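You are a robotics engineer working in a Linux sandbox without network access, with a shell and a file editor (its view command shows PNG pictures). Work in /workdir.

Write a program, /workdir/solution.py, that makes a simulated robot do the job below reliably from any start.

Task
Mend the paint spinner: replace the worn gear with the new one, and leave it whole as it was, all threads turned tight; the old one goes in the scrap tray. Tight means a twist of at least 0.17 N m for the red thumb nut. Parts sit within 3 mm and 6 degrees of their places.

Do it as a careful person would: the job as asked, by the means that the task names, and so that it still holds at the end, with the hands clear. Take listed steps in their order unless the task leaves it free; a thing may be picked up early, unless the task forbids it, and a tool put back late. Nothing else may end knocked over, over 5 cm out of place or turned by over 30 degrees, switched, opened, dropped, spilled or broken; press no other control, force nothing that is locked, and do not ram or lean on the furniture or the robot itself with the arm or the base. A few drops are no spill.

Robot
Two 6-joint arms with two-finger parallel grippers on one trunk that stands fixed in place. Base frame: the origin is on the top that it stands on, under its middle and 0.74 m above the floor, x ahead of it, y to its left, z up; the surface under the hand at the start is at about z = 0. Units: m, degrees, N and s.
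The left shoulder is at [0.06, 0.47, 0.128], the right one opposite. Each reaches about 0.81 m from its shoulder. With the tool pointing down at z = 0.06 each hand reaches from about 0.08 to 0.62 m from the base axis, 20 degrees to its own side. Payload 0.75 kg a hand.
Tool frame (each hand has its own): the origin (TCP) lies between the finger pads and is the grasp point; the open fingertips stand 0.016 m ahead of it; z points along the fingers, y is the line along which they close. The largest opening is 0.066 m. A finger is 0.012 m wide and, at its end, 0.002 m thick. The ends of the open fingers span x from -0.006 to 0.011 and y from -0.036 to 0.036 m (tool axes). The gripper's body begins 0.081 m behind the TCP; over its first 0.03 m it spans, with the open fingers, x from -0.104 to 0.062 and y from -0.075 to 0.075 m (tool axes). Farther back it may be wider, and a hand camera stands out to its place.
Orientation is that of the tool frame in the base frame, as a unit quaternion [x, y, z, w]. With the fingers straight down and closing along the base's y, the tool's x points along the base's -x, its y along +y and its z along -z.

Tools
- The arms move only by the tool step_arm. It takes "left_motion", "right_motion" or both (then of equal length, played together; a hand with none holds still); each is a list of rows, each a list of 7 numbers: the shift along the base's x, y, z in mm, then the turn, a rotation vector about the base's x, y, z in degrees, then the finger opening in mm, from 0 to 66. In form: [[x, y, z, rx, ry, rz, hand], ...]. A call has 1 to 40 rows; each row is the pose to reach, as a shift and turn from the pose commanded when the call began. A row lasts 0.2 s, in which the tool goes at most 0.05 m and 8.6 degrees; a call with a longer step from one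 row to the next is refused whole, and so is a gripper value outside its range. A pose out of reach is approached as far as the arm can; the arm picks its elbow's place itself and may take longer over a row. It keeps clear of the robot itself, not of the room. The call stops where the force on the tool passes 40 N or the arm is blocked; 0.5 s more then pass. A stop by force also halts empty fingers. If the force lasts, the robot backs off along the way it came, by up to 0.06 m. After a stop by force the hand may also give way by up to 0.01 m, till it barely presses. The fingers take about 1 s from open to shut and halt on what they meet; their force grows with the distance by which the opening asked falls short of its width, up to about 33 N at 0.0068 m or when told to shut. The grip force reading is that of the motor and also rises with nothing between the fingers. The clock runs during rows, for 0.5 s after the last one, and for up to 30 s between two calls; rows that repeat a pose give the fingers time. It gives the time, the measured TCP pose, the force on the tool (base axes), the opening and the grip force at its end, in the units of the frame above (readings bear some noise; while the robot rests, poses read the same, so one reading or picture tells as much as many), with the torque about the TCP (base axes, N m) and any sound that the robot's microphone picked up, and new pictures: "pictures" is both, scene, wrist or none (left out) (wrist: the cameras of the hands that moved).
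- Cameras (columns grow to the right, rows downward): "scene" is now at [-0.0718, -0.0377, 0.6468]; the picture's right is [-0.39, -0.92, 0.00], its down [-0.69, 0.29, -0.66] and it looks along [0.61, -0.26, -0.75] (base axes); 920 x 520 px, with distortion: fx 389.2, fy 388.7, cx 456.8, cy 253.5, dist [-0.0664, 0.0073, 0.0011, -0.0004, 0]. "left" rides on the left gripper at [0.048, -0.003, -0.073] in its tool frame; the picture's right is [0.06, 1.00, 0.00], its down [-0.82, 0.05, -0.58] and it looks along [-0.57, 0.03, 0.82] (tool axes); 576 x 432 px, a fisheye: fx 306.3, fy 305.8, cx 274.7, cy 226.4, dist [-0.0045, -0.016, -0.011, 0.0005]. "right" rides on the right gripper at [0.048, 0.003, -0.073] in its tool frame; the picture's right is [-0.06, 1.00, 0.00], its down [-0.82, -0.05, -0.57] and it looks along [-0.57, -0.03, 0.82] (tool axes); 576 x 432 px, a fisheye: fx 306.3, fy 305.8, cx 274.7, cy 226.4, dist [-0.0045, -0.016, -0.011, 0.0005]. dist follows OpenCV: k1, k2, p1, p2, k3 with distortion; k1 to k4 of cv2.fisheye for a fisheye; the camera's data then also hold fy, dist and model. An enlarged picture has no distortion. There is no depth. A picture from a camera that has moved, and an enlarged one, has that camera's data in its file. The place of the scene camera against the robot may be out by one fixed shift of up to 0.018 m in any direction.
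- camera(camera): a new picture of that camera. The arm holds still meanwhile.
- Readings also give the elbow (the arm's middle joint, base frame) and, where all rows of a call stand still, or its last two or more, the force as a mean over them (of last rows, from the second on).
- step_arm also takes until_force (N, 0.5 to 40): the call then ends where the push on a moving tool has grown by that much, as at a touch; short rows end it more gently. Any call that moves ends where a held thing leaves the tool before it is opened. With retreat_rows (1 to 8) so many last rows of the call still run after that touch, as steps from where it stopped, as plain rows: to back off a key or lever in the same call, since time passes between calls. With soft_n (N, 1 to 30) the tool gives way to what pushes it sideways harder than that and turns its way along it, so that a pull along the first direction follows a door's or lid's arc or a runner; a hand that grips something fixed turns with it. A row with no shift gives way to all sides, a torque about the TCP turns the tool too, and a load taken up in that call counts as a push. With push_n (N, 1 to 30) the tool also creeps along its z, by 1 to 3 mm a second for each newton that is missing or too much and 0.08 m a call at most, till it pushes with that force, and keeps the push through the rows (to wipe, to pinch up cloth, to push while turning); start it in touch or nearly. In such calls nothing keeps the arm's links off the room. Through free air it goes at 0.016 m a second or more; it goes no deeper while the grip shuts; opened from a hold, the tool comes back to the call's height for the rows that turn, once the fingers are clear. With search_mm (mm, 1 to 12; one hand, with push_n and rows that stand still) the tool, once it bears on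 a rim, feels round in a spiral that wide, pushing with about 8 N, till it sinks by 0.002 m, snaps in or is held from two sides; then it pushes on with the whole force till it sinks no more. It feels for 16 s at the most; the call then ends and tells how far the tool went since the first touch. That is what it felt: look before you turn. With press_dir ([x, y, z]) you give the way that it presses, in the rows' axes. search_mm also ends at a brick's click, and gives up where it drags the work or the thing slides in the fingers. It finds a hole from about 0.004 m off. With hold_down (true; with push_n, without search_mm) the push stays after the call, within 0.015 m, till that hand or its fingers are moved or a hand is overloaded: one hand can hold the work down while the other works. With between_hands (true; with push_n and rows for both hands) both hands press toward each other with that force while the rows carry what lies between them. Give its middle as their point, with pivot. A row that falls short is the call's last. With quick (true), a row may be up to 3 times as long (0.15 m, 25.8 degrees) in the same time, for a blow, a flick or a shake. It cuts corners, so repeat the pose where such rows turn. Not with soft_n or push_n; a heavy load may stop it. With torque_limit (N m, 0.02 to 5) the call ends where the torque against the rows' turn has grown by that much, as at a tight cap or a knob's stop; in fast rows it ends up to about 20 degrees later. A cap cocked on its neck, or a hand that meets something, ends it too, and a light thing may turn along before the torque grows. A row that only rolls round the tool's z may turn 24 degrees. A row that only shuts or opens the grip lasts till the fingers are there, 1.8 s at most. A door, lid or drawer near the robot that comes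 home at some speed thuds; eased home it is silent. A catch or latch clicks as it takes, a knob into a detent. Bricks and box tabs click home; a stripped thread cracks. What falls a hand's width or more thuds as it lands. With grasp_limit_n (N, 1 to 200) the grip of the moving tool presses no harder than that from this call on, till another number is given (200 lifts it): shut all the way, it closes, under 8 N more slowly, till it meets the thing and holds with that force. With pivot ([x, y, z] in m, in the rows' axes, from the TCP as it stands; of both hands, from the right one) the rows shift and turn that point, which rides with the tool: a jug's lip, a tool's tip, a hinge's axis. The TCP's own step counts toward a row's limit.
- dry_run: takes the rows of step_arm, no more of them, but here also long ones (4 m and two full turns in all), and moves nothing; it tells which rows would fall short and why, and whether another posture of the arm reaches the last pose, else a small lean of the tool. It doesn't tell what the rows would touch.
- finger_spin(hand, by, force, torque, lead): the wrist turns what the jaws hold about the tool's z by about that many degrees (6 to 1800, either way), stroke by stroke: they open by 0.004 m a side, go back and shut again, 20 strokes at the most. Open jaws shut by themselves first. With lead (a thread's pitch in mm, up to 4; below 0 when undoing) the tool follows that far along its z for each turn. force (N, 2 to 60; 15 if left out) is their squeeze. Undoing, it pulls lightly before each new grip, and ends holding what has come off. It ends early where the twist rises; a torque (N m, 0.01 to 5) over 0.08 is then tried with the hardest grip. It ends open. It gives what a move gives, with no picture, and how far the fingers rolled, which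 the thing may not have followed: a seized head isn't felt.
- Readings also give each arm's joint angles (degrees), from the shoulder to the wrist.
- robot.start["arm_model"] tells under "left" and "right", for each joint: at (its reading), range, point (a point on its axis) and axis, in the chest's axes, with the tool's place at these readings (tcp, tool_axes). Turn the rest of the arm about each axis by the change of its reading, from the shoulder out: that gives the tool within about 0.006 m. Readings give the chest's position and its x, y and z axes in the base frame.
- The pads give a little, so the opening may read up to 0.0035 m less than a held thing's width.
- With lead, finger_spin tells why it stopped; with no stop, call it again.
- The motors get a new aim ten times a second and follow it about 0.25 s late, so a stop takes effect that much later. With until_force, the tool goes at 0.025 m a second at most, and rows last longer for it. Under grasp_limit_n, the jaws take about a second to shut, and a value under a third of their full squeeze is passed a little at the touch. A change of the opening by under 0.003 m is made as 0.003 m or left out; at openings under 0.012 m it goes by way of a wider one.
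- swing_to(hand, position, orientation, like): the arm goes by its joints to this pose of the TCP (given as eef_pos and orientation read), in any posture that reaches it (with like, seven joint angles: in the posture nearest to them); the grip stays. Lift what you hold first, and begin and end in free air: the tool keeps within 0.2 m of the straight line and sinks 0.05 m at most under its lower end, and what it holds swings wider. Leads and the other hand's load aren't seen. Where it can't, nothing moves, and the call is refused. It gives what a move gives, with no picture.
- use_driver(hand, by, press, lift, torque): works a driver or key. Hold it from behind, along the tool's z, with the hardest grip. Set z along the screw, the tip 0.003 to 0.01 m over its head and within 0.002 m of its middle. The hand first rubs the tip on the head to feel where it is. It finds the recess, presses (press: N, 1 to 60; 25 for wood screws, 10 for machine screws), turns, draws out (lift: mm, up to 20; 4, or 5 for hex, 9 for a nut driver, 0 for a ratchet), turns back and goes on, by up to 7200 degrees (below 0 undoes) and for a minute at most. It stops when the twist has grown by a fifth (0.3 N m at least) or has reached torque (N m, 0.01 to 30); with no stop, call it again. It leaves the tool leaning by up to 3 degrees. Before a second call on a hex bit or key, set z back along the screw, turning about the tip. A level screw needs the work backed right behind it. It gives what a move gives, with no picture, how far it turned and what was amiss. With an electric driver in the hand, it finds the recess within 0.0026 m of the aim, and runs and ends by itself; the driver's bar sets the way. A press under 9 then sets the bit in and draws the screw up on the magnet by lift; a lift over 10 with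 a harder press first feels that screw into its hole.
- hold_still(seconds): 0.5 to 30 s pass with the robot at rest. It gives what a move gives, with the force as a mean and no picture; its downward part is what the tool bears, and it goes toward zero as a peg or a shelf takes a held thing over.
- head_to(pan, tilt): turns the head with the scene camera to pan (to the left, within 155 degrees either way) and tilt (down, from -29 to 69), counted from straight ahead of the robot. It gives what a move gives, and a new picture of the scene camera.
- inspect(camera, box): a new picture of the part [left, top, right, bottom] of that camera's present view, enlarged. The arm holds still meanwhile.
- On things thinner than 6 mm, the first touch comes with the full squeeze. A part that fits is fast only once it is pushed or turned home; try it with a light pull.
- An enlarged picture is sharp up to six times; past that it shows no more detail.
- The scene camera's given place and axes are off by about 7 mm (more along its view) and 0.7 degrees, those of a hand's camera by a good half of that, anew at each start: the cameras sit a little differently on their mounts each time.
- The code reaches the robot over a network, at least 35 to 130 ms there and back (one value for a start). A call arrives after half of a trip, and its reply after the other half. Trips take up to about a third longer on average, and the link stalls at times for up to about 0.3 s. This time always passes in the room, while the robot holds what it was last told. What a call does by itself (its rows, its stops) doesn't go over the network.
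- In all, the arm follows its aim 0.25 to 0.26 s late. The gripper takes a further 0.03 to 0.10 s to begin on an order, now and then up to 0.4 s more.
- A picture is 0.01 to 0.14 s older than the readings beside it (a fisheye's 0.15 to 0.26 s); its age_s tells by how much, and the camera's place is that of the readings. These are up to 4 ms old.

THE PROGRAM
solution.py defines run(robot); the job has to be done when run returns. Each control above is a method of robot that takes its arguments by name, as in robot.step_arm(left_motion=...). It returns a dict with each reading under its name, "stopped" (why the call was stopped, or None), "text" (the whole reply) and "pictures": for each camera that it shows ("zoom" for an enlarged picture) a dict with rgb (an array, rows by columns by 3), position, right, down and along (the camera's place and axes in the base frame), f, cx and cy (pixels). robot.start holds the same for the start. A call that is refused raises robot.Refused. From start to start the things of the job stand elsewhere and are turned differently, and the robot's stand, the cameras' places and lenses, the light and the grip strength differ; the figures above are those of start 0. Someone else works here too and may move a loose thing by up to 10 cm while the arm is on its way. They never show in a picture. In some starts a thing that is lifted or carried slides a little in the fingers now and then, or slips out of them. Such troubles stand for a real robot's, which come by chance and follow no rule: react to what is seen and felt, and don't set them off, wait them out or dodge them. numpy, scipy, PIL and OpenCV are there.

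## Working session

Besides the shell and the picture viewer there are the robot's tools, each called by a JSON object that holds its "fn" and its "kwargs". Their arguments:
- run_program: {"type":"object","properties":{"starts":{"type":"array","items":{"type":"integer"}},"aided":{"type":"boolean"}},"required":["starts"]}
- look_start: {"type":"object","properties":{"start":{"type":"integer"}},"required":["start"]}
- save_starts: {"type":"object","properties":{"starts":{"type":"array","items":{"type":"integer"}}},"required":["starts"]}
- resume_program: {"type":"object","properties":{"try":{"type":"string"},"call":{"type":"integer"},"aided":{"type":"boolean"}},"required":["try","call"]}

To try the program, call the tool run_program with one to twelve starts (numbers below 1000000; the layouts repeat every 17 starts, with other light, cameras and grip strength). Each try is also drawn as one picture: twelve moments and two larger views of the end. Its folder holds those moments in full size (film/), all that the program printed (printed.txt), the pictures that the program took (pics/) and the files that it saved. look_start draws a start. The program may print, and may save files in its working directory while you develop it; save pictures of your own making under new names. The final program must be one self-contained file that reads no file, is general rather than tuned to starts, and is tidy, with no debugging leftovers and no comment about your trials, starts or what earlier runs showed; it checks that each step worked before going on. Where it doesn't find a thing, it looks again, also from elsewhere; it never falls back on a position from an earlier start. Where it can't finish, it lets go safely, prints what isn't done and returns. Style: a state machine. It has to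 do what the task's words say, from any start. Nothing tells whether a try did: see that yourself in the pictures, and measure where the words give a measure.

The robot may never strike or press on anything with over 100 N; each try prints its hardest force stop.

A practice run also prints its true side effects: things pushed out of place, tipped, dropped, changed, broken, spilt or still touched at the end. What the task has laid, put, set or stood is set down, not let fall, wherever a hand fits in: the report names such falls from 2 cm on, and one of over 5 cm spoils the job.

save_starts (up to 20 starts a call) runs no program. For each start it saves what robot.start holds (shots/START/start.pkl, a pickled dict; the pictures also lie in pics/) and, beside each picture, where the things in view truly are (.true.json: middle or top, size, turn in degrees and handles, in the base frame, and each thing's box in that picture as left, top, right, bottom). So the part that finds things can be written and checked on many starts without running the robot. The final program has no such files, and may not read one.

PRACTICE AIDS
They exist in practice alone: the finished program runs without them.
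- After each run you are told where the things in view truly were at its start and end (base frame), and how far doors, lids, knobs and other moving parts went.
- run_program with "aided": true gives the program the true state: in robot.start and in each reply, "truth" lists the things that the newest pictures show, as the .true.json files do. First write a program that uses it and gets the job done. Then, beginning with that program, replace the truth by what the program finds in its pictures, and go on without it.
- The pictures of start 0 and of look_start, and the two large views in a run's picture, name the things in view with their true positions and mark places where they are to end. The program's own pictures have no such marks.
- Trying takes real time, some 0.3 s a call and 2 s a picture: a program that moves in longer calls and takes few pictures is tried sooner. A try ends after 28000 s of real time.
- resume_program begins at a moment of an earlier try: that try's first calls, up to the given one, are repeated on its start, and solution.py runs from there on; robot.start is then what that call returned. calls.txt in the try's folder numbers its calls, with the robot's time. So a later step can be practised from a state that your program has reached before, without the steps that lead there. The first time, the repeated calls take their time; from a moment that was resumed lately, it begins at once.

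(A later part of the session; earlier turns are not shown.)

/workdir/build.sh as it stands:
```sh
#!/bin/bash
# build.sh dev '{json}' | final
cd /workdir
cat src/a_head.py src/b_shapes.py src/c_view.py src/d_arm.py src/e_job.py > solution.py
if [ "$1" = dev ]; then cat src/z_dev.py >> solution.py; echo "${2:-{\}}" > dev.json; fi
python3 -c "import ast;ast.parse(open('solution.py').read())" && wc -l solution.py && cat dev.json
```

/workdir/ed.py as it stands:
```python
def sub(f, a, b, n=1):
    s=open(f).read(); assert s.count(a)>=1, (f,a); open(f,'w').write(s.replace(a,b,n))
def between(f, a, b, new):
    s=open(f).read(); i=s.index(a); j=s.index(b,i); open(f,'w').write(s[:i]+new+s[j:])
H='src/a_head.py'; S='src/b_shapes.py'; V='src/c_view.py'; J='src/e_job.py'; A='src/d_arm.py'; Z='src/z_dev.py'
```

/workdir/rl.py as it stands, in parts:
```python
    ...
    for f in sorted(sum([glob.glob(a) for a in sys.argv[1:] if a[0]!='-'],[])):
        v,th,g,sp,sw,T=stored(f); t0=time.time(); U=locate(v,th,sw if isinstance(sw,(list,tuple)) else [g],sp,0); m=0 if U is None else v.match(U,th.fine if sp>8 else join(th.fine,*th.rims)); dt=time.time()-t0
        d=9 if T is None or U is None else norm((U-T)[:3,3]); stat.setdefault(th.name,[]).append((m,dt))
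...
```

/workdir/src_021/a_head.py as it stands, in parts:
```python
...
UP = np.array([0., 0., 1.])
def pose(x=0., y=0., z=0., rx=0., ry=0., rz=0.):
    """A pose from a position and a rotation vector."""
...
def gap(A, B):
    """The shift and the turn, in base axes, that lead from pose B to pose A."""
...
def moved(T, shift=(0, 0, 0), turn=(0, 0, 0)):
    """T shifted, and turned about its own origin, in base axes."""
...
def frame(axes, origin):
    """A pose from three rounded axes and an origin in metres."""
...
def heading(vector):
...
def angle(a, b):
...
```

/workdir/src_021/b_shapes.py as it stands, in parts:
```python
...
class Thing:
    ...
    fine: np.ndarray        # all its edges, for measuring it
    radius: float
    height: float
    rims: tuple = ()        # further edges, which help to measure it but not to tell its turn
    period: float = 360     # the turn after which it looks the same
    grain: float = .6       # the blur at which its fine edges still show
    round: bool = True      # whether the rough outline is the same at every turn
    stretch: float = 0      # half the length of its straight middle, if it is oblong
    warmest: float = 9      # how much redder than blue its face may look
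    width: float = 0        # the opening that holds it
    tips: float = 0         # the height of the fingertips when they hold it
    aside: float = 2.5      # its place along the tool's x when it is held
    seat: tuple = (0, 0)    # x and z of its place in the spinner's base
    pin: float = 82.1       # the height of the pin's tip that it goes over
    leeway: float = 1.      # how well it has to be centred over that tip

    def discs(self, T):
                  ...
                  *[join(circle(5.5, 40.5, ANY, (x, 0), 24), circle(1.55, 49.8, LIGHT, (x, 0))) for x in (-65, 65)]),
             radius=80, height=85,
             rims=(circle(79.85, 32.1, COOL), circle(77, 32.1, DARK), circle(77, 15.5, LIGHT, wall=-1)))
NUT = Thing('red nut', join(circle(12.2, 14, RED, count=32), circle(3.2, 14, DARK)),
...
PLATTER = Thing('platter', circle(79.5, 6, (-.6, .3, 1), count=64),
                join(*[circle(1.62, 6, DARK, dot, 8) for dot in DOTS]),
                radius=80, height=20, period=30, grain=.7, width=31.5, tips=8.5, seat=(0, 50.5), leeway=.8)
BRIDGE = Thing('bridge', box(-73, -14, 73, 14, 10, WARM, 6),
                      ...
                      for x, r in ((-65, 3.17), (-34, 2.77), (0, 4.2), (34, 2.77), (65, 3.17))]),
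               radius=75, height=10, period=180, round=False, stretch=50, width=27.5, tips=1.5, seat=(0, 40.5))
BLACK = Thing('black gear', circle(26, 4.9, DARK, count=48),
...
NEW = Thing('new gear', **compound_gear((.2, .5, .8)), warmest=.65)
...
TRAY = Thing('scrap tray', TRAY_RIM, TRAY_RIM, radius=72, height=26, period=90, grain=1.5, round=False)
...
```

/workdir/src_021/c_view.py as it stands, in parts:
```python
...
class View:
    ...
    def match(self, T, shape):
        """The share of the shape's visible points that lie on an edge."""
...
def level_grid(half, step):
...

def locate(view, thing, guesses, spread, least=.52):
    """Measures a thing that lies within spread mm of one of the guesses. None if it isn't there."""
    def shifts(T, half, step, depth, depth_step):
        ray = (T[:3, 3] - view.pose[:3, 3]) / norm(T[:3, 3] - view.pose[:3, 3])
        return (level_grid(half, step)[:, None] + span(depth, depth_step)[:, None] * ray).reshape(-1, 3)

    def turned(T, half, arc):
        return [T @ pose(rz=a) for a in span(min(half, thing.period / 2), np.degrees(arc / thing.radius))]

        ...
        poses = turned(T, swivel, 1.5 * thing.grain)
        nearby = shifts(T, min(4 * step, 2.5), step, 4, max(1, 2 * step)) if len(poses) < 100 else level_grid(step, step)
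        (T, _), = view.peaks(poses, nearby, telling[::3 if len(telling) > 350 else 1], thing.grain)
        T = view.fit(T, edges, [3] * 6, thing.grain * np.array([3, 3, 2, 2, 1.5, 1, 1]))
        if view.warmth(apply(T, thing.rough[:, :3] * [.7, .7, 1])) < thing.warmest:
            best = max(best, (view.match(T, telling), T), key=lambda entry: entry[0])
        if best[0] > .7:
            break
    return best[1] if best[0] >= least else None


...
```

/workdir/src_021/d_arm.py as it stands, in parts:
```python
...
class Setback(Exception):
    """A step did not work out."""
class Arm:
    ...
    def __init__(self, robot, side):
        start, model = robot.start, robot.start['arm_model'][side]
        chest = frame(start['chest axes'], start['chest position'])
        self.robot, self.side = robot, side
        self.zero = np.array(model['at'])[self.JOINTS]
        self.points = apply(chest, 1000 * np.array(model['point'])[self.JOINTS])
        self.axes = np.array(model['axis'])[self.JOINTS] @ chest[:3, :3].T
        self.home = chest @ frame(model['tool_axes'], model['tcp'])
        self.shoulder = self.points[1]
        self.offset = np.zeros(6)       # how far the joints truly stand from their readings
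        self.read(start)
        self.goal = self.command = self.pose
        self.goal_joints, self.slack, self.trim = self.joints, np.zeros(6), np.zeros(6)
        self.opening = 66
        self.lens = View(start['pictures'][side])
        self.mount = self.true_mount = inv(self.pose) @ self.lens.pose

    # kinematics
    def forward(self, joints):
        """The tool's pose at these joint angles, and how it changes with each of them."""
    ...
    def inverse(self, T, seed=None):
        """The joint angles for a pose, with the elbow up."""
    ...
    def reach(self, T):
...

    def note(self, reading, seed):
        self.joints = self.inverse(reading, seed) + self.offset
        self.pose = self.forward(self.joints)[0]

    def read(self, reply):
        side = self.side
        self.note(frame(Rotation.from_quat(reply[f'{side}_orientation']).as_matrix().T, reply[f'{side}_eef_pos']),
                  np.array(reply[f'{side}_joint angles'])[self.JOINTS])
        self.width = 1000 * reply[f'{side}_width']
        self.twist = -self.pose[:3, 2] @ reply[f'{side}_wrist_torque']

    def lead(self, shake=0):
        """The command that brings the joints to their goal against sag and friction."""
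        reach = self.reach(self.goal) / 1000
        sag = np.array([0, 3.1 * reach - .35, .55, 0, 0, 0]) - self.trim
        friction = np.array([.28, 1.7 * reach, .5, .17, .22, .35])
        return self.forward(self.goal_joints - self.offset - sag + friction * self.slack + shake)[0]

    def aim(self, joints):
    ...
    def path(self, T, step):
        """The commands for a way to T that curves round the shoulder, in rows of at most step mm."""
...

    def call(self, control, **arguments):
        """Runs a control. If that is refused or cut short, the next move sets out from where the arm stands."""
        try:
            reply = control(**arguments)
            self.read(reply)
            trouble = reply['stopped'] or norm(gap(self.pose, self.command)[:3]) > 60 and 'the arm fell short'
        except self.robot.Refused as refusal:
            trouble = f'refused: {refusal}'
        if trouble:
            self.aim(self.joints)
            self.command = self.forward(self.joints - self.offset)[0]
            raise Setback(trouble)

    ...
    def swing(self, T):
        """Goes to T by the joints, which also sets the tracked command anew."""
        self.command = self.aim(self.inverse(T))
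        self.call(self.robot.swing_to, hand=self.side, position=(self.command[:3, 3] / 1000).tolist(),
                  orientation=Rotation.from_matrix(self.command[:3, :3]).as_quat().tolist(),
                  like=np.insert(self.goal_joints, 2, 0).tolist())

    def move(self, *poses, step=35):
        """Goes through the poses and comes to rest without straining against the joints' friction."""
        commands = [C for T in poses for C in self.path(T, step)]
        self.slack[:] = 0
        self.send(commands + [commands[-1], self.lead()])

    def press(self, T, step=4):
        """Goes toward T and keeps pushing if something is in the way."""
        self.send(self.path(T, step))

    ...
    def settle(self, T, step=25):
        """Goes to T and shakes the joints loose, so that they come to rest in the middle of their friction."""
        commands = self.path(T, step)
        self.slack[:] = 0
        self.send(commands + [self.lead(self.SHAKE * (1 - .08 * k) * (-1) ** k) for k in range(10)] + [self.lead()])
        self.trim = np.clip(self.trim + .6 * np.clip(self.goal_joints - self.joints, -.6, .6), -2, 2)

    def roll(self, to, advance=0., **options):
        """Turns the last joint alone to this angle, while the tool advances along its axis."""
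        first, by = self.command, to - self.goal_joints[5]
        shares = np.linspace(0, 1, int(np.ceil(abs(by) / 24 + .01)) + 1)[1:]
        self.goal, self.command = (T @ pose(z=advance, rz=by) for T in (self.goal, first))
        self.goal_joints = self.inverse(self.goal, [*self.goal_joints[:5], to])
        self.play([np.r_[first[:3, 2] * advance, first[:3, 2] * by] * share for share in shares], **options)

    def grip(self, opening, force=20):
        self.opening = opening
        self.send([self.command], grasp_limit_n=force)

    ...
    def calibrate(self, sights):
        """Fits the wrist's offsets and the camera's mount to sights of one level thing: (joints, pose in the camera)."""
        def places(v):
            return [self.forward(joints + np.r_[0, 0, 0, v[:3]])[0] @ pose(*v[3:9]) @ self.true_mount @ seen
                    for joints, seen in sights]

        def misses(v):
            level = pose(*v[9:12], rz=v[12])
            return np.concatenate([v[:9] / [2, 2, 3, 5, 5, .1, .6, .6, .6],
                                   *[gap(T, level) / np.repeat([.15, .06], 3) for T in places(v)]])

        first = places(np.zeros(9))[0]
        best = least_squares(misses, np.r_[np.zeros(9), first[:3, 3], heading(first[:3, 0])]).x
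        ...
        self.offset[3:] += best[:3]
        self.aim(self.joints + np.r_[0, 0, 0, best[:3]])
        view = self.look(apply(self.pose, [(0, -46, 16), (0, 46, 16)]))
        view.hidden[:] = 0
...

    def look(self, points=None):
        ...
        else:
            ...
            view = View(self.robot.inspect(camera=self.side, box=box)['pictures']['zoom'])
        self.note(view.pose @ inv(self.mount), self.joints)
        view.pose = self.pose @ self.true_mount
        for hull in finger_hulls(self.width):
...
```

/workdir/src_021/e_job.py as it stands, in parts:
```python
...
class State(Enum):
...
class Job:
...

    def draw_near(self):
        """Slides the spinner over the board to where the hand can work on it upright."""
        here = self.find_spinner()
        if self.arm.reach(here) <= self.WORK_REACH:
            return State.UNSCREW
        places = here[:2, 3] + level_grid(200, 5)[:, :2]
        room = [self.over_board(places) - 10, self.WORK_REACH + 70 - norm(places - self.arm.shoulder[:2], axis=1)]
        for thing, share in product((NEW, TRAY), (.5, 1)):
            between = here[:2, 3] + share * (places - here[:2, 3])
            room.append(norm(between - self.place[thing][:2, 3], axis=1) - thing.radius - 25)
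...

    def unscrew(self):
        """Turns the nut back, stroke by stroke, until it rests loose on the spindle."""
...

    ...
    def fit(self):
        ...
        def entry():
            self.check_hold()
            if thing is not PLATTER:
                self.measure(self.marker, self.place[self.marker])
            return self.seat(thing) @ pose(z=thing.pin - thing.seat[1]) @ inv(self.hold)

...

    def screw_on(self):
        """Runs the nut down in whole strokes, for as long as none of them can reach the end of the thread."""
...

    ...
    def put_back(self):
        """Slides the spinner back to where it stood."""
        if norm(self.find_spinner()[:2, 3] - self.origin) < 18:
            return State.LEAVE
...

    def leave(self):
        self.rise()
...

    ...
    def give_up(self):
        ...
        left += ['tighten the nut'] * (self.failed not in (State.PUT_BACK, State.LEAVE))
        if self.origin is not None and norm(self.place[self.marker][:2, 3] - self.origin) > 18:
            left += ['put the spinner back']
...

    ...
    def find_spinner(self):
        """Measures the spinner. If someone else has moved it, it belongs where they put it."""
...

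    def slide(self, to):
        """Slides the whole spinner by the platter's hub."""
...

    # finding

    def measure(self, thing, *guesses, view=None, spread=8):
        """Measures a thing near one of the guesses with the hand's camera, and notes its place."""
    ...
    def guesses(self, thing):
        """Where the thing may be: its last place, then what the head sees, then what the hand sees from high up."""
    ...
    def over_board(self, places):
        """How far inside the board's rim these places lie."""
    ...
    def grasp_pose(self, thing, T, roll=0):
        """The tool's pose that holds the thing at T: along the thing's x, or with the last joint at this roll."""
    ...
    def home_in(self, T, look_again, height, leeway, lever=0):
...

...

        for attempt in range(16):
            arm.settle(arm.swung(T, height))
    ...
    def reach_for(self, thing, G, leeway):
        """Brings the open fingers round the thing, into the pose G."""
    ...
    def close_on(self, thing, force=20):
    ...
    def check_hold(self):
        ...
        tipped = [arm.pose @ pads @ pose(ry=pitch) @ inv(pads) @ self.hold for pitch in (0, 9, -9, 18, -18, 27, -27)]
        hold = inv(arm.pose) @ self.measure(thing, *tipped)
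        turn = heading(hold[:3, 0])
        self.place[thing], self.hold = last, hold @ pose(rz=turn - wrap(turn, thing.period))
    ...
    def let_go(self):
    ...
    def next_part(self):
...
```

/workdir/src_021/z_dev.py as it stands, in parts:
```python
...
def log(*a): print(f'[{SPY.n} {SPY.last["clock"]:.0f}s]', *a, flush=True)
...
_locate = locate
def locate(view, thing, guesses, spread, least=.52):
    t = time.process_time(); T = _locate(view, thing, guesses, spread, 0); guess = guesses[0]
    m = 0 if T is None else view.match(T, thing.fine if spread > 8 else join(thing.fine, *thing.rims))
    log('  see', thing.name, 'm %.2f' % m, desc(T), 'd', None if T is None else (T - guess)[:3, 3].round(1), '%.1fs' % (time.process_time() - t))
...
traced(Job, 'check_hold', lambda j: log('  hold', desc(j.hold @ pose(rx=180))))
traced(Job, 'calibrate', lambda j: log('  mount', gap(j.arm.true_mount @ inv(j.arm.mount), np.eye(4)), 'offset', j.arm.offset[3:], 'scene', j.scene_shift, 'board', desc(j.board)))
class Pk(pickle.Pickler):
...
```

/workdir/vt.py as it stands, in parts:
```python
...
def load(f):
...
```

```bash
cd /workdir && cat > g13.py <<'E'
from vt import *
import glob,re,os,sys; exec(open('src/d_arm.py').read())
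class Un(pickle.Unpickler):
    def persistent_load(s,p): return p[1]
    def find_class(s,m,n):
        return globals()[n] if n in ('View','Arm') else super().find_class(m,n)
for run in sys.argv[1:]:
    ck=sorted(glob.glob(run+'/ck*.pkl'))[-1]
    d,a,state,n=Un(open(ck,'rb')).load(); tm=a['true_mount']
    L={}
    for l in open(run+'/printed.txt'):
        m=re.match(r'\[(\d+) \d+s\]\s+(settle|move|press|roll|grip) \[(.*?)\]',l)
        if m: L[int(m[1])]=(m[2],np.array(m[3].split(),float))
    for f in sorted(glob.glob(run+'/v*.pkl')):
        n=int(os.path.basename(f)[1:5])
        if n>21 and n-1 in L:
            P=pickle.load(open(f,'rb'))[0]['pose']@inv(tm)
            print(n,L[n-1][0],L[n-1][1],'yaw %.0f'%heading(P[:3,0]),'d tool',P[:3,:3].T@(P[:3,3]-L[n-1][1]),'d base',P[:3,3]-L[n-1][1])
E
python3 g13.py runs/021_start23 | sed -n '1,200p' | awk 'NR%2==0' | head -70
```

```text
25 move [281.8  -8.  133.8] yaw -116 d tool [-0.4   0.09  0.02] d base [ 0.09  0.4  -0.02]
32 settle [280.2  -9.5 113.5] yaw 85 d tool [-0.35 -0.7  -0.03] d base [-0.73 -0.28  0.01]
45 roll [281.5  -9.5  98.1] yaw 85 d tool [-0.29 -0.53 -0.05] d base [-0.55 -0.24  0.05]
57 roll [279.   -9.7  99.7] yaw 85 d tool [-0.28 -1.01 -0.31] d base [-1.03 -0.19  0.31]
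69 roll [278.9  -9.8 101.7] yaw 85 d tool [-0.45 -0.8   0.05] d base [-0.84 -0.37 -0.05]
83 move [279.9  -6.9 133.3] yaw -116 d tool [-0.27 -0.04 -0.22] d base [0.15 0.22 0.22]
88 settle [279.3  -9.5 115.8] yaw -115 d tool [-0.25  0.11  0.12] d base [ 0.02  0.28 -0.12]
96 move [129.3  -9.5 134.4] yaw -90 d tool [-0.37  0.24  0.17] d base [-0.24  0.37 -0.17]
107 move [279.4 -10.  135.3] yaw -115 d tool [-0.29 -0.07 -0.19] d base [0.18 0.23 0.19]
112 settle [279.1  -6.5 102.9] yaw -115 d tool [-0.53  0.63  0.01] d base [-0.34  0.75  0.01]
119 move [  80.9 -147.4  133.2] yaw -89 d tool [-0.62 -0.01  0.04] d base [-0.    0.62 -0.04]
130 move [276.  -11.3 133.9] yaw 4 d tool [-1.27 -0.63 -0.21] d base [-1.31  0.55  0.21]
135 settle [276.7  -5.7  79.7] yaw -56 d tool [-0.76 -0.21 -0.16] d base [-0.25  0.74  0.18]
140 settle [277.2  -6.4  81. ] yaw -56 d tool [-0.95  0.28 -0.42] d base [-0.77  0.63  0.42]
148 move [ 281.4 -162.5  135.5] yaw -180 d tool [-0.14 -0.26 -0.01] d base [ 0.14 -0.26  0.  ]
159 move [275.8  -8.  136.2] yaw -56 d tool [-0.82 -0.07 -0.15] d base [-0.4   0.72  0.16]
164 settle [277.7  -5.4  69.6] yaw -54 d tool [-0.73 -0.04 -0.07] d base [-0.4   0.61  0.09]
168 settle [276.5  -6.9  70.2] yaw -54 d tool [-0.57 -0.01 -0.28] d base [-0.33  0.46  0.29]
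175 move [276.8  -9.8 134.6] yaw -54 d tool [-1.22  0.13  0.07] d base [-0.82  0.91 -0.07]
186 move [ 229.4 -249.1  132.9] yaw -88 d tool [-0.52 -0.03 -0.25] d base [0.02 0.52 0.25]
190 move [295.3 -38.2 134.9] yaw -57 d tool [-0.85  0.06 -0.04] d base [-0.52  0.67  0.05]
195 settle [296.5 -34.2  67.7] yaw -54 d tool [-0.86  0.09 -0.17] d base [-0.59  0.63  0.19]
202 move [ 362.7 -305.4  135.7] yaw -152 d tool [-0.06 -0.25 -0.07] d base [ 0.17 -0.19  0.07]
214 move [ 365.2 -305.4  136.4] yaw -148 d tool [-0.26 -0.16 -0.16] d base [ 0.3  -0.    0.16]
219 move [ 427.  -184.7  136.8] yaw -142 d tool [ 0.18 -0.42  0.07] d base [ 0.12 -0.43 -0.07]
227 move [ 421.8 -182.   134.6] yaw -142 d tool [-0.27  0.22 -0.  ] d base [0.08 0.34 0.  ]
232 settle [296.7 -37.   82.6] yaw -52 d tool [-0.51  0.59 -0.24] d base [-0.78  0.04  0.24]
241 settle [297.2 -37.6  84.9] yaw -52 d tool [-0.65 -0.18 -0.19] d base [-0.25  0.62  0.2 ]
251 move [298.  -35.7 136.8] yaw -52 d tool [-0.65  0.29 -0.31] d base [-0.63  0.33  0.31]
256 move [ 234.4 -246.7  137.6] yaw -128 d tool [-0.29  0.1  -0.22] d base [0.1  0.29 0.22]
261 settle [ 235.2 -244.2   46.1] yaw -128 d tool [-0.29 -0.12 -0.21] d base [0.26 0.14 0.22]
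269 move [277.5  -9.1 135.4] yaw -59 d tool [-0.6   0.03 -0.18] d base [-0.34  0.49  0.18]
275 settle [277.9  -9.5 118.1] yaw -59 d tool [-0.94 -0.24 -0.35] d base [-0.28  0.93  0.35]
285 settle [279.   -8.6 119.1] yaw -59 d tool [-0.92  0.14 -0.32] d base [-0.6   0.7   0.32]
297 move [277.3  -9.8 136. ] yaw -59 d tool [-1.24 -0.09 -0.21] d base [-0.57  1.1   0.2 ]
302 move [ 282.1 -159.4  135.5] yaw -180 d tool [-0.   -0.15 -0.11] d base [ 0.   -0.15  0.11]
311 move [277.2 -10.6 134.9] yaw -56 d tool [-0.81 -0.05 -0.18] d base [-0.41  0.7   0.18]
317 move [ 299.2 -214.6  135.7] yaw -179 d tool [-0.26 -0.17  0.08] d base [ 0.27 -0.16 -0.08]
326 move [ 304.5 -213.3  134.1] yaw 180 d tool [-0.16 -0.2  -0.08] d base [ 0.16 -0.2   0.08]
331 settle [277.5  -8.1 116.1] yaw -57 d tool [-0.88 -0.06 -0.34] d base [-0.42  0.76  0.35]
342 move [277.2  -5.8 135.3] yaw -57 d tool [-0.74 -0.04 -0.  ] d base [-0.37  0.64  0.01]
347 move [  78.3 -149.1  135. ] yaw -93 d tool [-0.66 -0.25 -0.08] d base [0.29 0.64 0.08]
352 settle [  80.2 -143.7   42.6] yaw -93 d tool [-0.56  0.22 -0.17] d base [-0.19  0.57  0.2 ]
359 move [  78.  -148.3  132.9] yaw -94 d tool [-0.4   0.15 -0.17] d base [-0.12  0.41  0.17]
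363 settle [275.8  -8.3 119.8] yaw -60 d tool [-0.62  0.1  -0.02] d base [-0.4   0.48  0.03]
367 press [277.4  -8.1 106.6] yaw -60 d tool [-0.9   0.1  -0.22] d base [-0.54  0.73  0.21]
377 move [279.   -7.5 137.1] yaw -115 d tool [-0.4   0.03  0.01] d base [ 0.14  0.38 -0.  ]
382 settle [129.8  -5.8  40.6] yaw -98 d tool [-0.6  -0.04  0.04] d base [ 0.12  0.59 -0.02]
390 move [277.2  -7.9 135.8] yaw -57 d tool [-0.53 -0.18 -0.09] d base [-0.14  0.55  0.1 ]
403 settle [277.7  -7.9 118.3] yaw -56 d tool [-0.96 -0.03 -0.11] d base [-0.51  0.81  0.12]
417 move [279.8  -8.1 134.8] yaw -116 d tool [-0.49  0.11  0.19] d base [ 0.11  0.49 -0.19]
422 settle [277.4  -7.2 115.6] yaw -57 d tool [-0.54  0.38 -0.31] d base [-0.62  0.24  0.31]
438 settle [278.   -8.4 116.2] yaw -57 d tool [-0.73  0.09 -0.18] d base [-0.46  0.56  0.19]
446 move [278.3  -8.8 135.1] yaw -53 d tool [-1.02 -0.19 -0.37] d base [-0.46  0.93  0.38]
454 settle [278.7  -7.8 119.5] yaw 45 d tool [-0.87 -0.54  0.39] d base [-0.99 -0.21 -0.42]
462 settle [278.4  -9.2 122. ] yaw 45 d tool [-0.94 -0.75 -0.26] d base [-1.2  -0.14  0.24]
467 settle [277.7 -10.9 119.5] yaw 45 d tool [-0.67 -0.42 -0.33] d base [-0.77 -0.18  0.32]
480 roll [278.9  -9.5 100.7] yaw 44 d tool [-0.75 -0.63 -0.27] d base [-0.97 -0.07  0.28]
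492 roll [279.5  -9.8 100.4] yaw 44 d tool [-0.8  -0.63 -0.21] d base [-1.01 -0.1   0.21]
504 roll [279.4  -8.4  99.5] yaw 44 d tool [-0.8  -0.78  0.07] d base [-1.12 -0.01 -0.06]
515 move [281.5  -6.7 133.4] yaw -115 d tool [-0.35 -0.05 -0.12] d base [0.2  0.3  0.12]
570 move [278.5 -11.7 138. ] yaw -5 d tool [-0.86 -0.24 -0.36] d base [-0.84  0.32  0.35]
```

```bash
cd /workdir && cat > g13.py <<'E'
from vt import *
import glob,re,os,sys; exec(open('src/d_arm.py').read())
class Un(pickle.Unpickler):
    def persistent_load(s,p): return p[1]
    def find_class(s,m,n):
        return globals()[n] if n in ('View','Arm') else super().find_class(m,n)
for run in sys.argv[1:]:
    ck=sorted(glob.glob(run+'/ck*.pkl'))[-1]
    d,a,state,n=Un(open(ck,'rb')).load(); tm=a['true_mount']
    L={}; A=[];B=[];K=[]
    for l in open(run+'/printed.txt'):
        m=re.match(r'\[(\d+) \d+s\]\s+(settle|move|press|roll|grip) \[(.*?)\]',l)
        if m: L[int(m[1])]=(m[2],np.array(m[3].split(),float))
    for f in sorted(glob.glob(run+'/v*.pkl')):
        n=int(os.path.basename(f)[1:5])
        if n>21 and n-1 in L:
            P=pickle.load(open(f,'rb'))[0]['pose']@inv(tm)
            A.append(np.c_[np.eye(3),P[:3,:2]]); B.append(P[:3,3]-L[n-1][1]); K.append((n,L[n-1][0]))
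    A=np.array(A);B=np.array(B); x=np.linalg.lstsq(A.reshape(-1,5),B.ravel(),rcond=None)[0]; r=B-A@x
    print(run,'mount',a['mount'][:3,3],'b',x[:3],'c',x[3:],'corrected',a['mount'][:2,3]+x[3:],'res',r.std(0),'max',norm(r,axis=1).max().round(2),K[norm(r,axis=1).argmax()])
E
python3 g13.py runs/021_start*
```

```text
runs/021_start18 mount [ 47.74   3.47 -72.2 ] b [ 0.22  0.27 -0.04] c [ 0.11 -0.63] corrected [47.84  2.83] res [0.17 0.17 0.16] max 0.66 (167, 'settle')
runs/021_start19 mount [ 47.4    2.81 -72.38] b [ 0.22 -0.24 -0.01] c [0.22 0.12] corrected [47.62  2.93] res [0.18 0.24 0.16] max 1.16 (339, 'move')
runs/021_start20 mount [ 47.85   2.72 -71.97] b [ 0.01 -0.42  0.3 ] c [-0.15  0.2 ] corrected [47.7   2.92] res [0.16 0.18 0.16] max 0.71 (184, 'move')
runs/021_start21 mount [ 47.84   3.41 -72.39] b [-0.06  0.31 -0.1 ] c [ 0.03 -0.39] corrected [47.88  3.02] res [0.18 0.17 0.17] max 0.7 (398, 'press')
runs/021_start23 mount [ 48.24   3.22 -72.18] b [-0.45  0.04  0.14] c [-0.53 -0.33] corrected [47.71  2.89] res [0.19 0.23 0.18] max 1.19 (229, 'move')
runs/021_start24 mount [ 47.49   3.16 -72.61] b [ 0.03  0.16 -0.19] c [ 0.2  -0.24] corrected [47.69  2.92] res [0.18 0.17 0.17] max 0.72 (227, 'move')
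runs/021_start25 mount [ 48.48   3.11 -71.86] b [-0.28 -0.38  0.1 ] c [-0.22  0.09] corrected [48.26  3.2 ] res [0.17 0.18 0.17] max 0.73 (44, 'roll')
runs/021_start26 mount [ 47.34   3.01 -72.29] b [ 0.37  0.26 -0.11] c [ 0.53 -0.18] corrected [47.87  2.83] res [0.24 0.26 0.18] max 1.35 (324, 'settle')
runs/021_start27 mount [ 47.55   3.1  -72.57] b [ 0.16  0.3  -0.19] c [ 0.16 -0.23] corrected [47.71  2.88] res [0.15 0.17 0.15] max 0.63 (496, 'move')
runs/021_start28 mount [ 47.69   2.78 -72.2 ] b [ 0.17  0.37 -0.07] c [ 0.15 -0.03] corrected [47.84  2.75] res [0.18 0.2  0.15] max 0.83 (294, 'move')
runs/021_start29 mount [ 47.45   3.11 -72.28] b [ 0.29  0.08 -0.05] c [ 0.41 -0.14] corrected [47.86  2.97] res [0.19 0.25 0.18] max 1.09 (362, 'move')
runs/021_start30 mount [ 48.24   2.77 -72.28] b [-0.41  0.02  0.17] c [-0.63  0.1 ] corrected [47.61  2.87] res [0.18 0.2  0.17] max 1.16 (237, 'settle')
```

```bash
cd /workdir && cat > e13.py <<'E'
from ed import *
# arm: one source for the pose, safe command tracking
sub(A,"        self.mount = self.true_mount = inv(self.pose) @ self.lens.pose\n","        self.mount = inv(self.pose) @ self.lens.pose\n")
between(A,"    def note(self, reading, seed):","    def lead(self, shake=0):",'''    def read(self, reply):
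        side = self.side
        tool = frame(Rotation.from_quat(reply[f'{side}_orientation']).as_matrix().T, reply[f'{side}_eef_pos'])
        self.joints = self.inverse(tool, np.array(reply[f'{side}_joint angles'])[self.JOINTS]) + self.offset
        self.pose = self.forward(self.joints)[0]
        self.width = 1000 * reply[f'{side}_width']
        self.twist = -self.pose[:3, 2] @ reply[f'{side}_wrist_torque']

''')
between(A,"    def call(self, control, **arguments):","    # moves",'''    def call(self, control, command, **arguments):
        """Runs a control that ends on this command. If it fails, the next move sets out from where the arm stands."""
        try:
            reply = control(**arguments)
        except self.robot.Refused as refusal:
            trouble = f'refused: {refusal}'
        else:
            self.read(reply)
            trouble = reply['stopped']
            self.command = self.forward(self.joints - self.offset)[0] if trouble else command
        if trouble:
            self.aim(self.joints)
            raise Setback(trouble)

    def play(self, rows, command, **options):
        motion = [[*map(float, row), float(self.opening)] for row in rows]
        self.call(self.robot.step_arm, command, **{f'{self.side}_motion': motion}, **options)

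    def send(self, commands, **options):
        if len(commands) > 24:
            self.send(commands[:-24], **options)
        first, *rows = (gap(C, self.command) for C in commands[-24:])
        count = int(max(norm(first[:3]) / 48, norm(first[3:]) / 8.4)) + 1
        self.play([first * (k + 1) / count for k in range(count)] + rows, commands[-1], **options)

''')
between(A,"        self.command = self.aim(self.inverse(T))\n        self.call(self.robot.swing_to","    def press(",'''        command = self.aim(self.inverse(T))
        self.call(self.robot.swing_to, command, hand=self.side, position=(command[:3, 3] / 1000).tolist(),
                  orientation=Rotation.from_matrix(command[:3, :3]).as_quat().tolist(),
                  like=np.insert(self.goal_joints, 2, 0).tolist())

    def move(self, *poses, step=35):
        """Goes through the poses and comes to rest without straining against the joints' friction."""
        commands = [C for T in poses for C in self.path(T, step)]
        self.slack[:] = 0
        self.send(commands + commands[-1:] + [self.lead()] * 2)

''')
sub(A,"""        self.send(commands + [self.lead(self.SHAKE * (1 - .08 * k) * (-1) ** k) for k in range(10)] + [self.lead()])
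        self.trim = np.clip(self.trim + .6 *""","""        shakes = [self.lead(self.SHAKE * (1 - .08 * k) * (-1) ** k) for k in range(10)]
        self.send(commands + shakes + [self.lead()] * 2)
        self.trim = np.clip(self.trim + .4 *""")
between(A,"        first, by = self.command, to - self.goal_joints[5]","    def grip(",'''        by, axis = to - self.goal_joints[5], self.command[:3, 2]
        shares = np.linspace(0, 1, int(np.ceil(abs(by) / 24 + .01)) + 1)[1:]
        self.goal, command = (T @ pose(z=advance, rz=by) for T in (self.goal, self.command))
        self.goal_joints = self.inverse(self.goal, [*self.goal_joints[:5], to])
        self.play([np.r_[axis * advance, axis * by] * share for share in shares], command, **options)

''')
sub(A,"        self.note(view.pose @ inv(self.mount), self.joints)\n","")
sub(A,"true_mount","mount",99)
sub(A,"""        self.aim(self.joints + np.r_[0, 0, 0, best[:3]])
""","""        self.joints = self.joints + np.r_[0, 0, 0, best[:3]]
        self.aim(self.joints)
        self.pose = self.goal
""")
# thresholds
sub(S,"    warmest: float = 9 ","    least: float = .5       # the share of its edges that must be seen\n    warmest: float = 9 ")
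sub(S,"             radius=80, height=85,\n","             radius=80, height=85, least=.38,\n")
sub(S,"period=30, grain=.7, width=31.5,","period=30, grain=.7, least=.42,\n                width=31.5,")
sub(S,"round=False, stretch=50, width=27.5,","round=False, stretch=50, least=.42,\n               width=27.5,")
sub(V,"def locate(view, thing, guesses, spread, least=.52):","def locate(view, thing, guesses, spread):")
sub(V,"best[0] >= least","best[0] >= thing.least")
# job
between(J,"    def draw_near(self):","    def unscrew(self):",'''    def draw_near(self):
        """Slides the spinner over the board to where the hand can work on it upright."""
        for _ in range(3):
            if self.arm.reach(self.find_spinner()) <= self.WORK_REACH:
                return State.UNSCREW
            self.slide(self.work_place())
        raise Setback('the spinner does not come within reach')

''')
between(J,"        if thing is not PLATTER:\n            self.measure(self.marker, self.place[self.marker])\n        seat = self.seat(thing) @ loose","    def screw_on(self):",'''        support, seat = self.marker, self.seat(thing) @ loose
        offset = inv(self.place[support]) @ seat
        self.mounted.add(thing)
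        for _ in range(2):
            if thing is not PLATTER:
                seat = self.measure(support, self.place[support]) @ offset
            off = inv(seat) @ self.measure(thing, seat)
            if norm(off[:3, 3]) < 2.5 and angle(off[:3, 2], UP) < 4:
                return self.next_part()
        raise Setback(f'the {thing.name} does not sit right')

''')
between(J,"        if norm(self.find_spinner()[:2, 3] - self.origin) < 18:","    def leave(self):",'''        for leeway in 18, 25, 32:
            if norm(self.find_spinner()[:2, 3] - self.origin) < leeway:
                return State.LEAVE
            self.slide(self.origin)
        raise Setback('the spinner does not come back to its place')

''')
sub(J,"self.origin) > 18:","self.origin) > 32:")
between(J,"    def slide(self, to):","    # finding",'''    def work_place(self):
        """A spot on the board within reach to which the spinner has a free way."""
        here, shoulder = self.place[PLATTER][:2, 3], self.arm.shoulder[:2]
        places = here + level_grid(200, 5)[:, :2]
        places = places[norm(places - shoulder, axis=1) < self.WORK_REACH - 10]
        room = [self.over_board(places) - 10, self.WORK_REACH + 70 - norm(places - shoulder, axis=1)]
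        for thing, share in product((NEW, TRAY), (.5, 1)):
            between = here + share * (places - here)
            room.append(norm(between - self.place[thing][:2, 3], axis=1) - thing.radius - 25)
        return places[np.argmax(np.minimum(np.min(room, 0), 95) - .05 * norm(places - here, axis=1))]

    def slide(self, to):
        """Slides the whole spinner by the platter's hub. The arm gives way most sideways, so there it leads most."""
        arm, here = self.arm, self.place[PLATTER]
        far = max(here, moved(here, np.r_[to - here[:2, 3], 0]), key=arm.reach)
        self.reach_for(PLATTER, moved(self.grasp_pose(PLATTER, far), (here - far)[:3, 3] + [0, 0, 2]), 2.5)
        self.close_on(PLATTER, 25)
        grasp, hold, lead = arm.goal, inv(arm.pose) @ self.place[PLATTER], 25
        for _ in range(12):
            before, left = arm.pose, np.r_[to - self.place[PLATTER][:2, 3], 0]
            if norm(left) < 10:
                break
            way, sideways = left / norm(left), np.cross(UP, before[:3, 3] - arm.shoulder) / arm.reach(before)
            push = way * min(norm(left) + 5, 40) + sideways * (way @ sideways) * lead
            try:
                arm.press(moved(grasp, (before - grasp)[:3, 3] * [1, 1, 0] + push), step=8)
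            finally:
                self.place[PLATTER] = arm.pose @ hold
            if norm(gap(arm.pose, before)[:2]) < 4:
                lead = min(lead + 8, 50)
        self.let_go()

''')
sub(J,"for attempt in range(16):","for attempt in range(20):")
sub(J,"""        hold = inv(arm.pose) @ self.measure(thing, *tipped)
""","""        hold = inv(arm.pose) @ self.measure(thing, *tipped)
""")
# dev
between(Z,"def locate(view, thing, guesses, spread, least=.52):","    m = 0 if",'''def locate(view, thing, guesses, spread):
    least, thing.least = thing.least, 0
    t = time.process_time(); T = _locate(view, thing, guesses, spread); guess = guesses[0]; thing.least = least
''')
sub(Z,"gap(j.arm.true_mount @ inv(j.arm.mount), np.eye(4))","j.arm.mount[:3, 3]")
E
PYTHONPATH=. python3 e13.py && sed -i 's/\[g\],sp,0)/[g],sp)/; s/^IDX={}/for t in THINGS.values(): t.least=0/' rl.py && sed -n '/def calibrate/,$p' src/d_arm.py && cat layouts.py | head -40
```

```text
    def calibrate(self, sights):
        """Fits the wrist's offsets and the camera's mount to sights of one level thing: (joints, pose in the camera)."""
        def places(v):
            return [self.forward(joints + np.r_[0, 0, 0, v[:3]])[0] @ pose(*v[3:9]) @ self.mount @ seen
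                    for joints, seen in sights]

        def misses(v):
            level = pose(*v[9:12], rz=v[12])
            return np.concatenate([v[:9] / [2, 2, 3, 5, 5, .1, .6, .6, .6],
                                   *[gap(T, level) / np.repeat([.15, .06], 3) for T in places(v)]])

        first = places(np.zeros(9))[0]
        best = least_squares(misses, np.r_[np.zeros(9), first[:3, 3], heading(first[:3, 0])]).x
        self.mount = pose(*best[3:9]) @ self.mount
        self.offset[3:] += best[:3]
        self.joints = self.joints + np.r_[0, 0, 0, best[:3]]
        self.aim(self.joints)
        self.pose = self.goal
        view = self.look(apply(self.pose, [(0, -46, 16), (0, 46, 16)]))
        view.hidden[:] = 0
        shifts = np.array(list(product(span(1.5, .5), span(1, .5), span(20, .5)))) @ self.pose[:3, :3].T
        (fingers, _), = view.peaks([self.pose], shifts, FINGER_TIPS, .4)
        fingers = inv(self.pose) @ view.fit(fingers, FINGER_TIPS, [.3, .3, 3, .05, .05, .05])
        self.mount = pose(z=-fingers[2, 3]) @ self.mount

    def look(self, points=None):
        """A view from the hand: enlarged round these points, or whole."""
        if points is None:
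            view = View(self.robot.camera(camera=self.side)['pictures'][self.side])
        else:
            self.lens.pose = self.pose @ self.mount
            uv = self.lens.project(points)
            half = np.clip(np.ptp(uv, axis=0).max() / 2, 50, 200)
            middle = np.clip((uv.min(0) + uv.max(0)) / 2, half, self.lens.size - half)
            box = np.r_[middle - half, middle + half].astype(int).tolist()
            view = View(self.robot.inspect(camera=self.side, box=box)['pictures']['zoom'])
        view.pose = self.pose @ self.mount
        for hull in finger_hulls(self.width):
            view.hide(apply(self.pose, hull))
        return view
import json,pickle,numpy as np
def truth(s):
    t=json.load(open(f'/workdir/shots/{s}/pics/000_scene.true.json'))
    t=t if isinstance(t,list) else t['things']
    t={x['name']:x for x in t}
    t['board']=[v for k,v in t.items() if 'board' in k or 'mat' in k][0]
    return t
if __name__=='__main__':
  for s in range(17):
    t=truth(s)
    b=t['paint spinner base']; c=np.array(b['centre'][:2])*1000; sh=np.array([60,-470]); bear=np.degrees(np.arctan2(*(c-sh)[::-1]))
    q7=(bear+180-b['yaw']+180)%360-180
    g=np.array(t['new gear']['centre'][:2])*1000 if 'new gear' in t else c*0; tr=np.array(t['scrap tray']['centre'][:2])*1000; bo=t['board']; lf=t.get('leaflet')
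    print(s,'base',c,'yaw',b['yaw'],'reach %.0f q7 %.0f'%(np.linalg.norm(c-sh),q7),'gear',g,'%.0f'%np.linalg.norm(g-sh),'tray',tr,'%.0f'%np.linalg.norm(tr-sh),bo['name'],bo['centre'][:2],bo['size'],bo['yaw'],'leaf',lf and lf['centre'][:2])
```

```bash
cd /workdir && cat > e14.py <<'E'
from ed import *
sub(J,'''        support, seat = self.marker, self.seat(thing) @ loose
        offset = inv(self.place[support]) @ seat
''','''        seat = self.seat(thing) @ loose
''')
sub(J,'''                seat = self.measure(support, self.place[support]) @ offset
''','''                self.measure(self.marker, self.place[self.marker])
                seat = self.seat(thing) @ loose
''')
E
PYTHONPATH=. python3 e14.py && ./build.sh dev '{"const":{"PATIENCE":8}}'; ls shots | tr '\n' ' '
```

```text
1249 solution.py
{"const":{"PATIENCE":8}}
0 1 10 11 12 13 14 15 16 2 3 4 5 6 7 8 9 
```

{"fn": "save_starts", "kwargs": {"starts": [25,31,32,33,34,35,36,37,38,39,40,41,42,43,44,45,46,47,48,49]}}

```text
shots/25: start.pkl, pics/000_scene.true.json, pics/000_right.true.json, pics/000_left.true.json
shots/31: start.pkl, pics/000_scene.true.json, pics/000_right.true.json, pics/000_left.true.json
shots/32: start.pkl, pics/000_scene.true.json, pics/000_right.true.json, pics/000_left.true.json
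shots/33: start.pkl, pics/000_scene.true.json, pics/000_right.true.json, pics/000_left.true.json
shots/34: start.pkl, pics/000_scene.true.json, pics/000_right.true.json, pics/000_left.true.json
shots/35: start.pkl, pics/000_scene.true.json, pics/000_right.true.json, pics/000_left.true.json
shots/36: start.pkl, pics/000_scene.true.json, pics/000_right.true.json, pics/000_left.true.json
shots/37: start.pkl, pics/000_scene.true.json, pics/000_right.true.json, pics/000_left.true.json
shots/38: start.pkl, pics/000_scene.true.json, pics/000_right.true.json, pics/000_left.true.json
shots/39: start.pkl, pics/000_scene.true.json, pics/000_right.true.json, pics/000_left.true.json
shots/40: start.pkl, pics/000_scene.true.json, pics/000_right.true.json, pics/000_left.true.json
shots/41: start.pkl, pics/000_scene.true.json, pics/000_right.true.json, pics/000_left.true.json
shots/42: start.pkl, pics/000_scene.true.json, pics/000_right.true.json, pics/000_left.true.json
shots/43: start.pkl, pics/000_scene.true.json, pics/000_right.true.json, pics/000_left.true.json
shots/44: start.pkl, pics/000_scene.true.json, pics/000_right.true.json, pics/000_left.true.json
shots/45: start.pkl, pics/000_scene.true.json, pics/000_right.true.json, pics/000_left.true.json
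shots/46: start.pkl, pics/000_scene.true.json, pics/000_right.true.json, pics/000_left.true.json
shots/47: start.pkl, pics/000_scene.true.json, pics/000_right.true.json, pics/000_left.true.json
shots/48: start.pkl, pics/000_scene.true.json, pics/000_right.true.json, pics/000_left.true.json
shots/49: start.pkl, pics/000_scene.true.json, pics/000_right.true.json, pics/000_left.true.json
```

{"fn": "save_starts", "kwargs": {"starts": [50,51,52,53,54,55,56,57,58,59,60,61,62,63,64,65,66,67,68,69]}}

```text
shots/50: start.pkl, pics/000_scene.true.json, pics/000_right.true.json, pics/000_left.true.json
shots/51: start.pkl, pics/000_scene.true.json, pics/000_right.true.json, pics/000_left.true.json
shots/52: start.pkl, pics/000_scene.true.json, pics/000_right.true.json, pics/000_left.true.json
shots/53: start.pkl, pics/000_scene.true.json, pics/000_right.true.json, pics/000_left.true.json
shots/54: start.pkl, pics/000_scene.true.json, pics/000_right.true.json, pics/000_left.true.json
shots/55: start.pkl, pics/000_scene.true.json, pics/000_right.true.json, pics/000_left.true.json
shots/56: start.pkl, pics/000_scene.true.json, pics/000_right.true.json, pics/000_left.true.json
shots/57: start.pkl, pics/000_scene.true.json, pics/000_right.true.json, pics/000_left.true.json
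shots/58: start.pkl, pics/000_scene.true.json, pics/000_right.true.json, pics/000_left.true.json
shots/59: start.pkl, pics/000_scene.true.json, pics/000_right.true.json, pics/000_left.true.json
shots/60: start.pkl, pics/000_scene.true.json, pics/000_right.true.json, pics/000_left.true.json
shots/61: start.pkl, pics/000_scene.true.json, pics/000_right.true.json, pics/000_left.true.json
shots/62: start.pkl, pics/000_scene.true.json, pics/000_right.true.json, pics/000_left.true.json
shots/63: start.pkl, pics/000_scene.true.json, pics/000_right.true.json, pics/000_left.true.json
shots/64: start.pkl, pics/000_scene.true.json, pics/000_right.true.json, pics/000_left.true.json
shots/65: start.pkl, pics/000_scene.true.json, pics/000_right.true.json, pics/000_left.true.json
shots/66: start.pkl, pics/000_scene.true.json, pics/000_right.true.json, pics/000_left.true.json
shots/67: start.pkl, pics/000_scene.true.json, pics/000_right.true.json, pics/000_left.true.json
shots/68: start.pkl, pics/000_scene.true.json, pics/000_right.true.json, pics/000_left.true.json
shots/69: start.pkl, pics/000_scene.true.json, pics/000_right.true.json, pics/000_left.true.json
```

```bash
cd /workdir && cat > g14.py <<'E'
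import cv2,numpy as np,glob,os
rows=[]
for d in glob.glob('shots/*'):
    s=int(os.path.basename(d)); im=cv2.imread(d+'/pics/000_right.png').astype(np.float32); g=im.mean(2)
    lap=cv2.filter2D(g,-1,np.array([[1,-2,1],[-2,4,-2],[1,-2,1]],np.float32))/6
    noise=1.48*np.median(abs(lap))
    g1=cv2.GaussianBlur(g,(0,0),.6); g2=cv2.GaussianBlur(g,(0,0),2)
    m=lambda x:np.hypot(*np.gradient(x))
    a,b=m(g1),m(g2); k=b>np.percentile(b,99)
    sharp=np.percentile(a[k],90)/np.percentile(b[k],90)
    rows.append((s,s%17,np.percentile(g,50),np.percentile(g,95),(g>250).mean(),noise,sharp,np.log(im[...,2].mean()/im[...,0].mean())))
for r in sorted(rows,key=lambda r:r[6]): print('%3d L%2d med %3.0f p95 %3.0f sat %.2f noise %.2f sharp %.2f rb %.2f'%r)
E
python3 g14.py
```

```text
  4 L 4 med  66 p95 150 sat 0.00 noise 0.58 sharp 1.70 rb 0.40
 13 L13 med  73 p95 172 sat 0.00 noise 0.58 sharp 1.71 rb 0.17
 51 L 0 med  69 p95 150 sat 0.00 noise 0.66 sharp 1.73 rb 0.31
 15 L15 med  73 p95 163 sat 0.00 noise 0.74 sharp 1.73 rb 0.24
 69 L 1 med  70 p95 158 sat 0.00 noise 0.99 sharp 1.75 rb 0.26
 63 L12 med  83 p95 184 sat 0.00 noise 0.58 sharp 1.75 rb 0.32
 25 L 8 med  75 p95 156 sat 0.00 noise 0.41 sharp 1.78 rb 0.35
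 41 L 7 med  62 p95 141 sat 0.00 noise 0.58 sharp 1.82 rb 0.39
 67 L16 med  72 p95 161 sat 0.00 noise 0.33 sharp 1.82 rb 0.31
 32 L15 med  77 p95 171 sat 0.00 noise 0.74 sharp 1.83 rb 0.25
 12 L12 med  89 p95 166 sat 0.00 noise 0.49 sharp 1.86 rb 0.31
 36 L 2 med  69 p95 156 sat 0.00 noise 0.41 sharp 1.93 rb 0.31
 34 L 0 med  75 p95 167 sat 0.00 noise 0.41 sharp 1.94 rb 0.25
 64 L13 med  64 p95 150 sat 0.00 noise 0.66 sharp 1.94 rb 0.20
 43 L 9 med  73 p95 171 sat 0.00 noise 0.90 sharp 1.94 rb 0.30
 68 L 0 med  61 p95 140 sat 0.00 noise 0.66 sharp 1.95 rb 0.33
 65 L14 med  61 p95 143 sat 0.00 noise 0.99 sharp 1.96 rb 0.37
 47 L13 med  86 p95 196 sat 0.00 noise 0.33 sharp 1.96 rb 0.34
  0 L 0 med  73 p95 162 sat 0.00 noise 0.33 sharp 1.97 rb 0.31
 45 L11 med  72 p95 159 sat 0.00 noise 0.58 sharp 1.97 rb 0.27
 11 L11 med  59 p95 140 sat 0.00 noise 0.66 sharp 1.98 rb 0.36
  5 L 5 med  69 p95 145 sat 0.00 noise 0.99 sharp 2.00 rb 0.30
 62 L11 med  58 p95 144 sat 0.00 noise 0.49 sharp 2.00 rb 0.41
 60 L 9 med  63 p95 157 sat 0.00 noise 0.66 sharp 2.00 rb 0.33
  1 L 1 med  70 p95 166 sat 0.00 noise 0.58 sharp 2.01 rb 0.37
  3 L 3 med  80 p95 159 sat 0.00 noise 0.74 sharp 2.01 rb 0.25
 59 L 8 med  72 p95 163 sat 0.00 noise 0.49 sharp 2.03 rb 0.33
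 35 L 1 med  67 p95 156 sat 0.00 noise 0.41 sharp 2.03 rb 0.28
 54 L 3 med  66 p95 146 sat 0.00 noise 0.49 sharp 2.03 rb 0.32
 38 L 4 med  66 p95 152 sat 0.00 noise 0.49 sharp 2.03 rb 0.39
 10 L10 med  93 p95 158 sat 0.00 noise 0.49 sharp 2.04 rb 0.29
 33 L16 med  70 p95 159 sat 0.00 noise 0.49 sharp 2.04 rb 0.33
 66 L15 med  64 p95 144 sat 0.00 noise 1.15 sharp 2.05 rb 0.35
  8 L 8 med  75 p95 165 sat 0.00 noise 1.07 sharp 2.05 rb 0.29
 50 L16 med  63 p95 145 sat 0.00 noise 0.49 sharp 2.06 rb 0.31
 61 L10 med  82 p95 151 sat 0.00 noise 0.58 sharp 2.06 rb 0.34
 53 L 2 med  71 p95 170 sat 0.00 noise 0.90 sharp 2.08 rb 0.27
 42 L 8 med  72 p95 150 sat 0.00 noise 0.74 sharp 2.08 rb 0.35
 14 L14 med  75 p95 174 sat 0.00 noise 0.66 sharp 2.12 rb 0.37
 16 L16 med  62 p95 141 sat 0.00 noise 0.33 sharp 2.13 rb 0.28
  6 L 6 med  59 p95 146 sat 0.00 noise 0.66 sharp 2.14 rb 0.22
 37 L 3 med  62 p95 146 sat 0.00 noise 0.58 sharp 2.16 rb 0.24
 31 L14 med  76 p95 161 sat 0.00 noise 0.49 sharp 2.18 rb 0.26
 52 L 1 med  64 p95 136 sat 0.00 noise 1.15 sharp 2.19 rb 0.40
 56 L 5 med  70 p95 146 sat 0.00 noise 0.41 sharp 2.19 rb 0.28
 55 L 4 med  62 p95 145 sat 0.00 noise 0.41 sharp 2.20 rb 0.30
 40 L 6 med  56 p95 134 sat 0.00 noise 0.49 sharp 2.20 rb 0.31
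 58 L 7 med  58 p95 135 sat 0.00 noise 1.15 sharp 2.22 rb 0.33
 39 L 5 med  65 p95 148 sat 0.00 noise 0.41 sharp 2.22 rb 0.34
  7 L 7 med  64 p95 149 sat 0.00 noise 0.41 sharp 2.25 rb 0.38
  2 L 2 med  60 p95 142 sat 0.00 noise 0.74 sharp 2.32 rb 0.39
 49 L15 med  64 p95 153 sat 0.00 noise 0.99 sharp 2.32 rb 0.24
 46 L12 med  92 p95 187 sat 0.00 noise 0.58 sharp 2.40 rb 0.26
 48 L14 med  68 p95 151 sat 0.00 noise 0.49 sharp 2.41 rb 0.54
 44 L10 med  65 p95 147 sat 0.00 noise 0.82 sharp 2.47 rb 0.32
 57 L 6 med  64 p95 140 sat 0.00 noise 0.41 sharp 2.49 rb 0.39
  9 L 9 med  55 p95 135 sat 0.00 noise 0.74 sharp 2.52 rb 0.41
```

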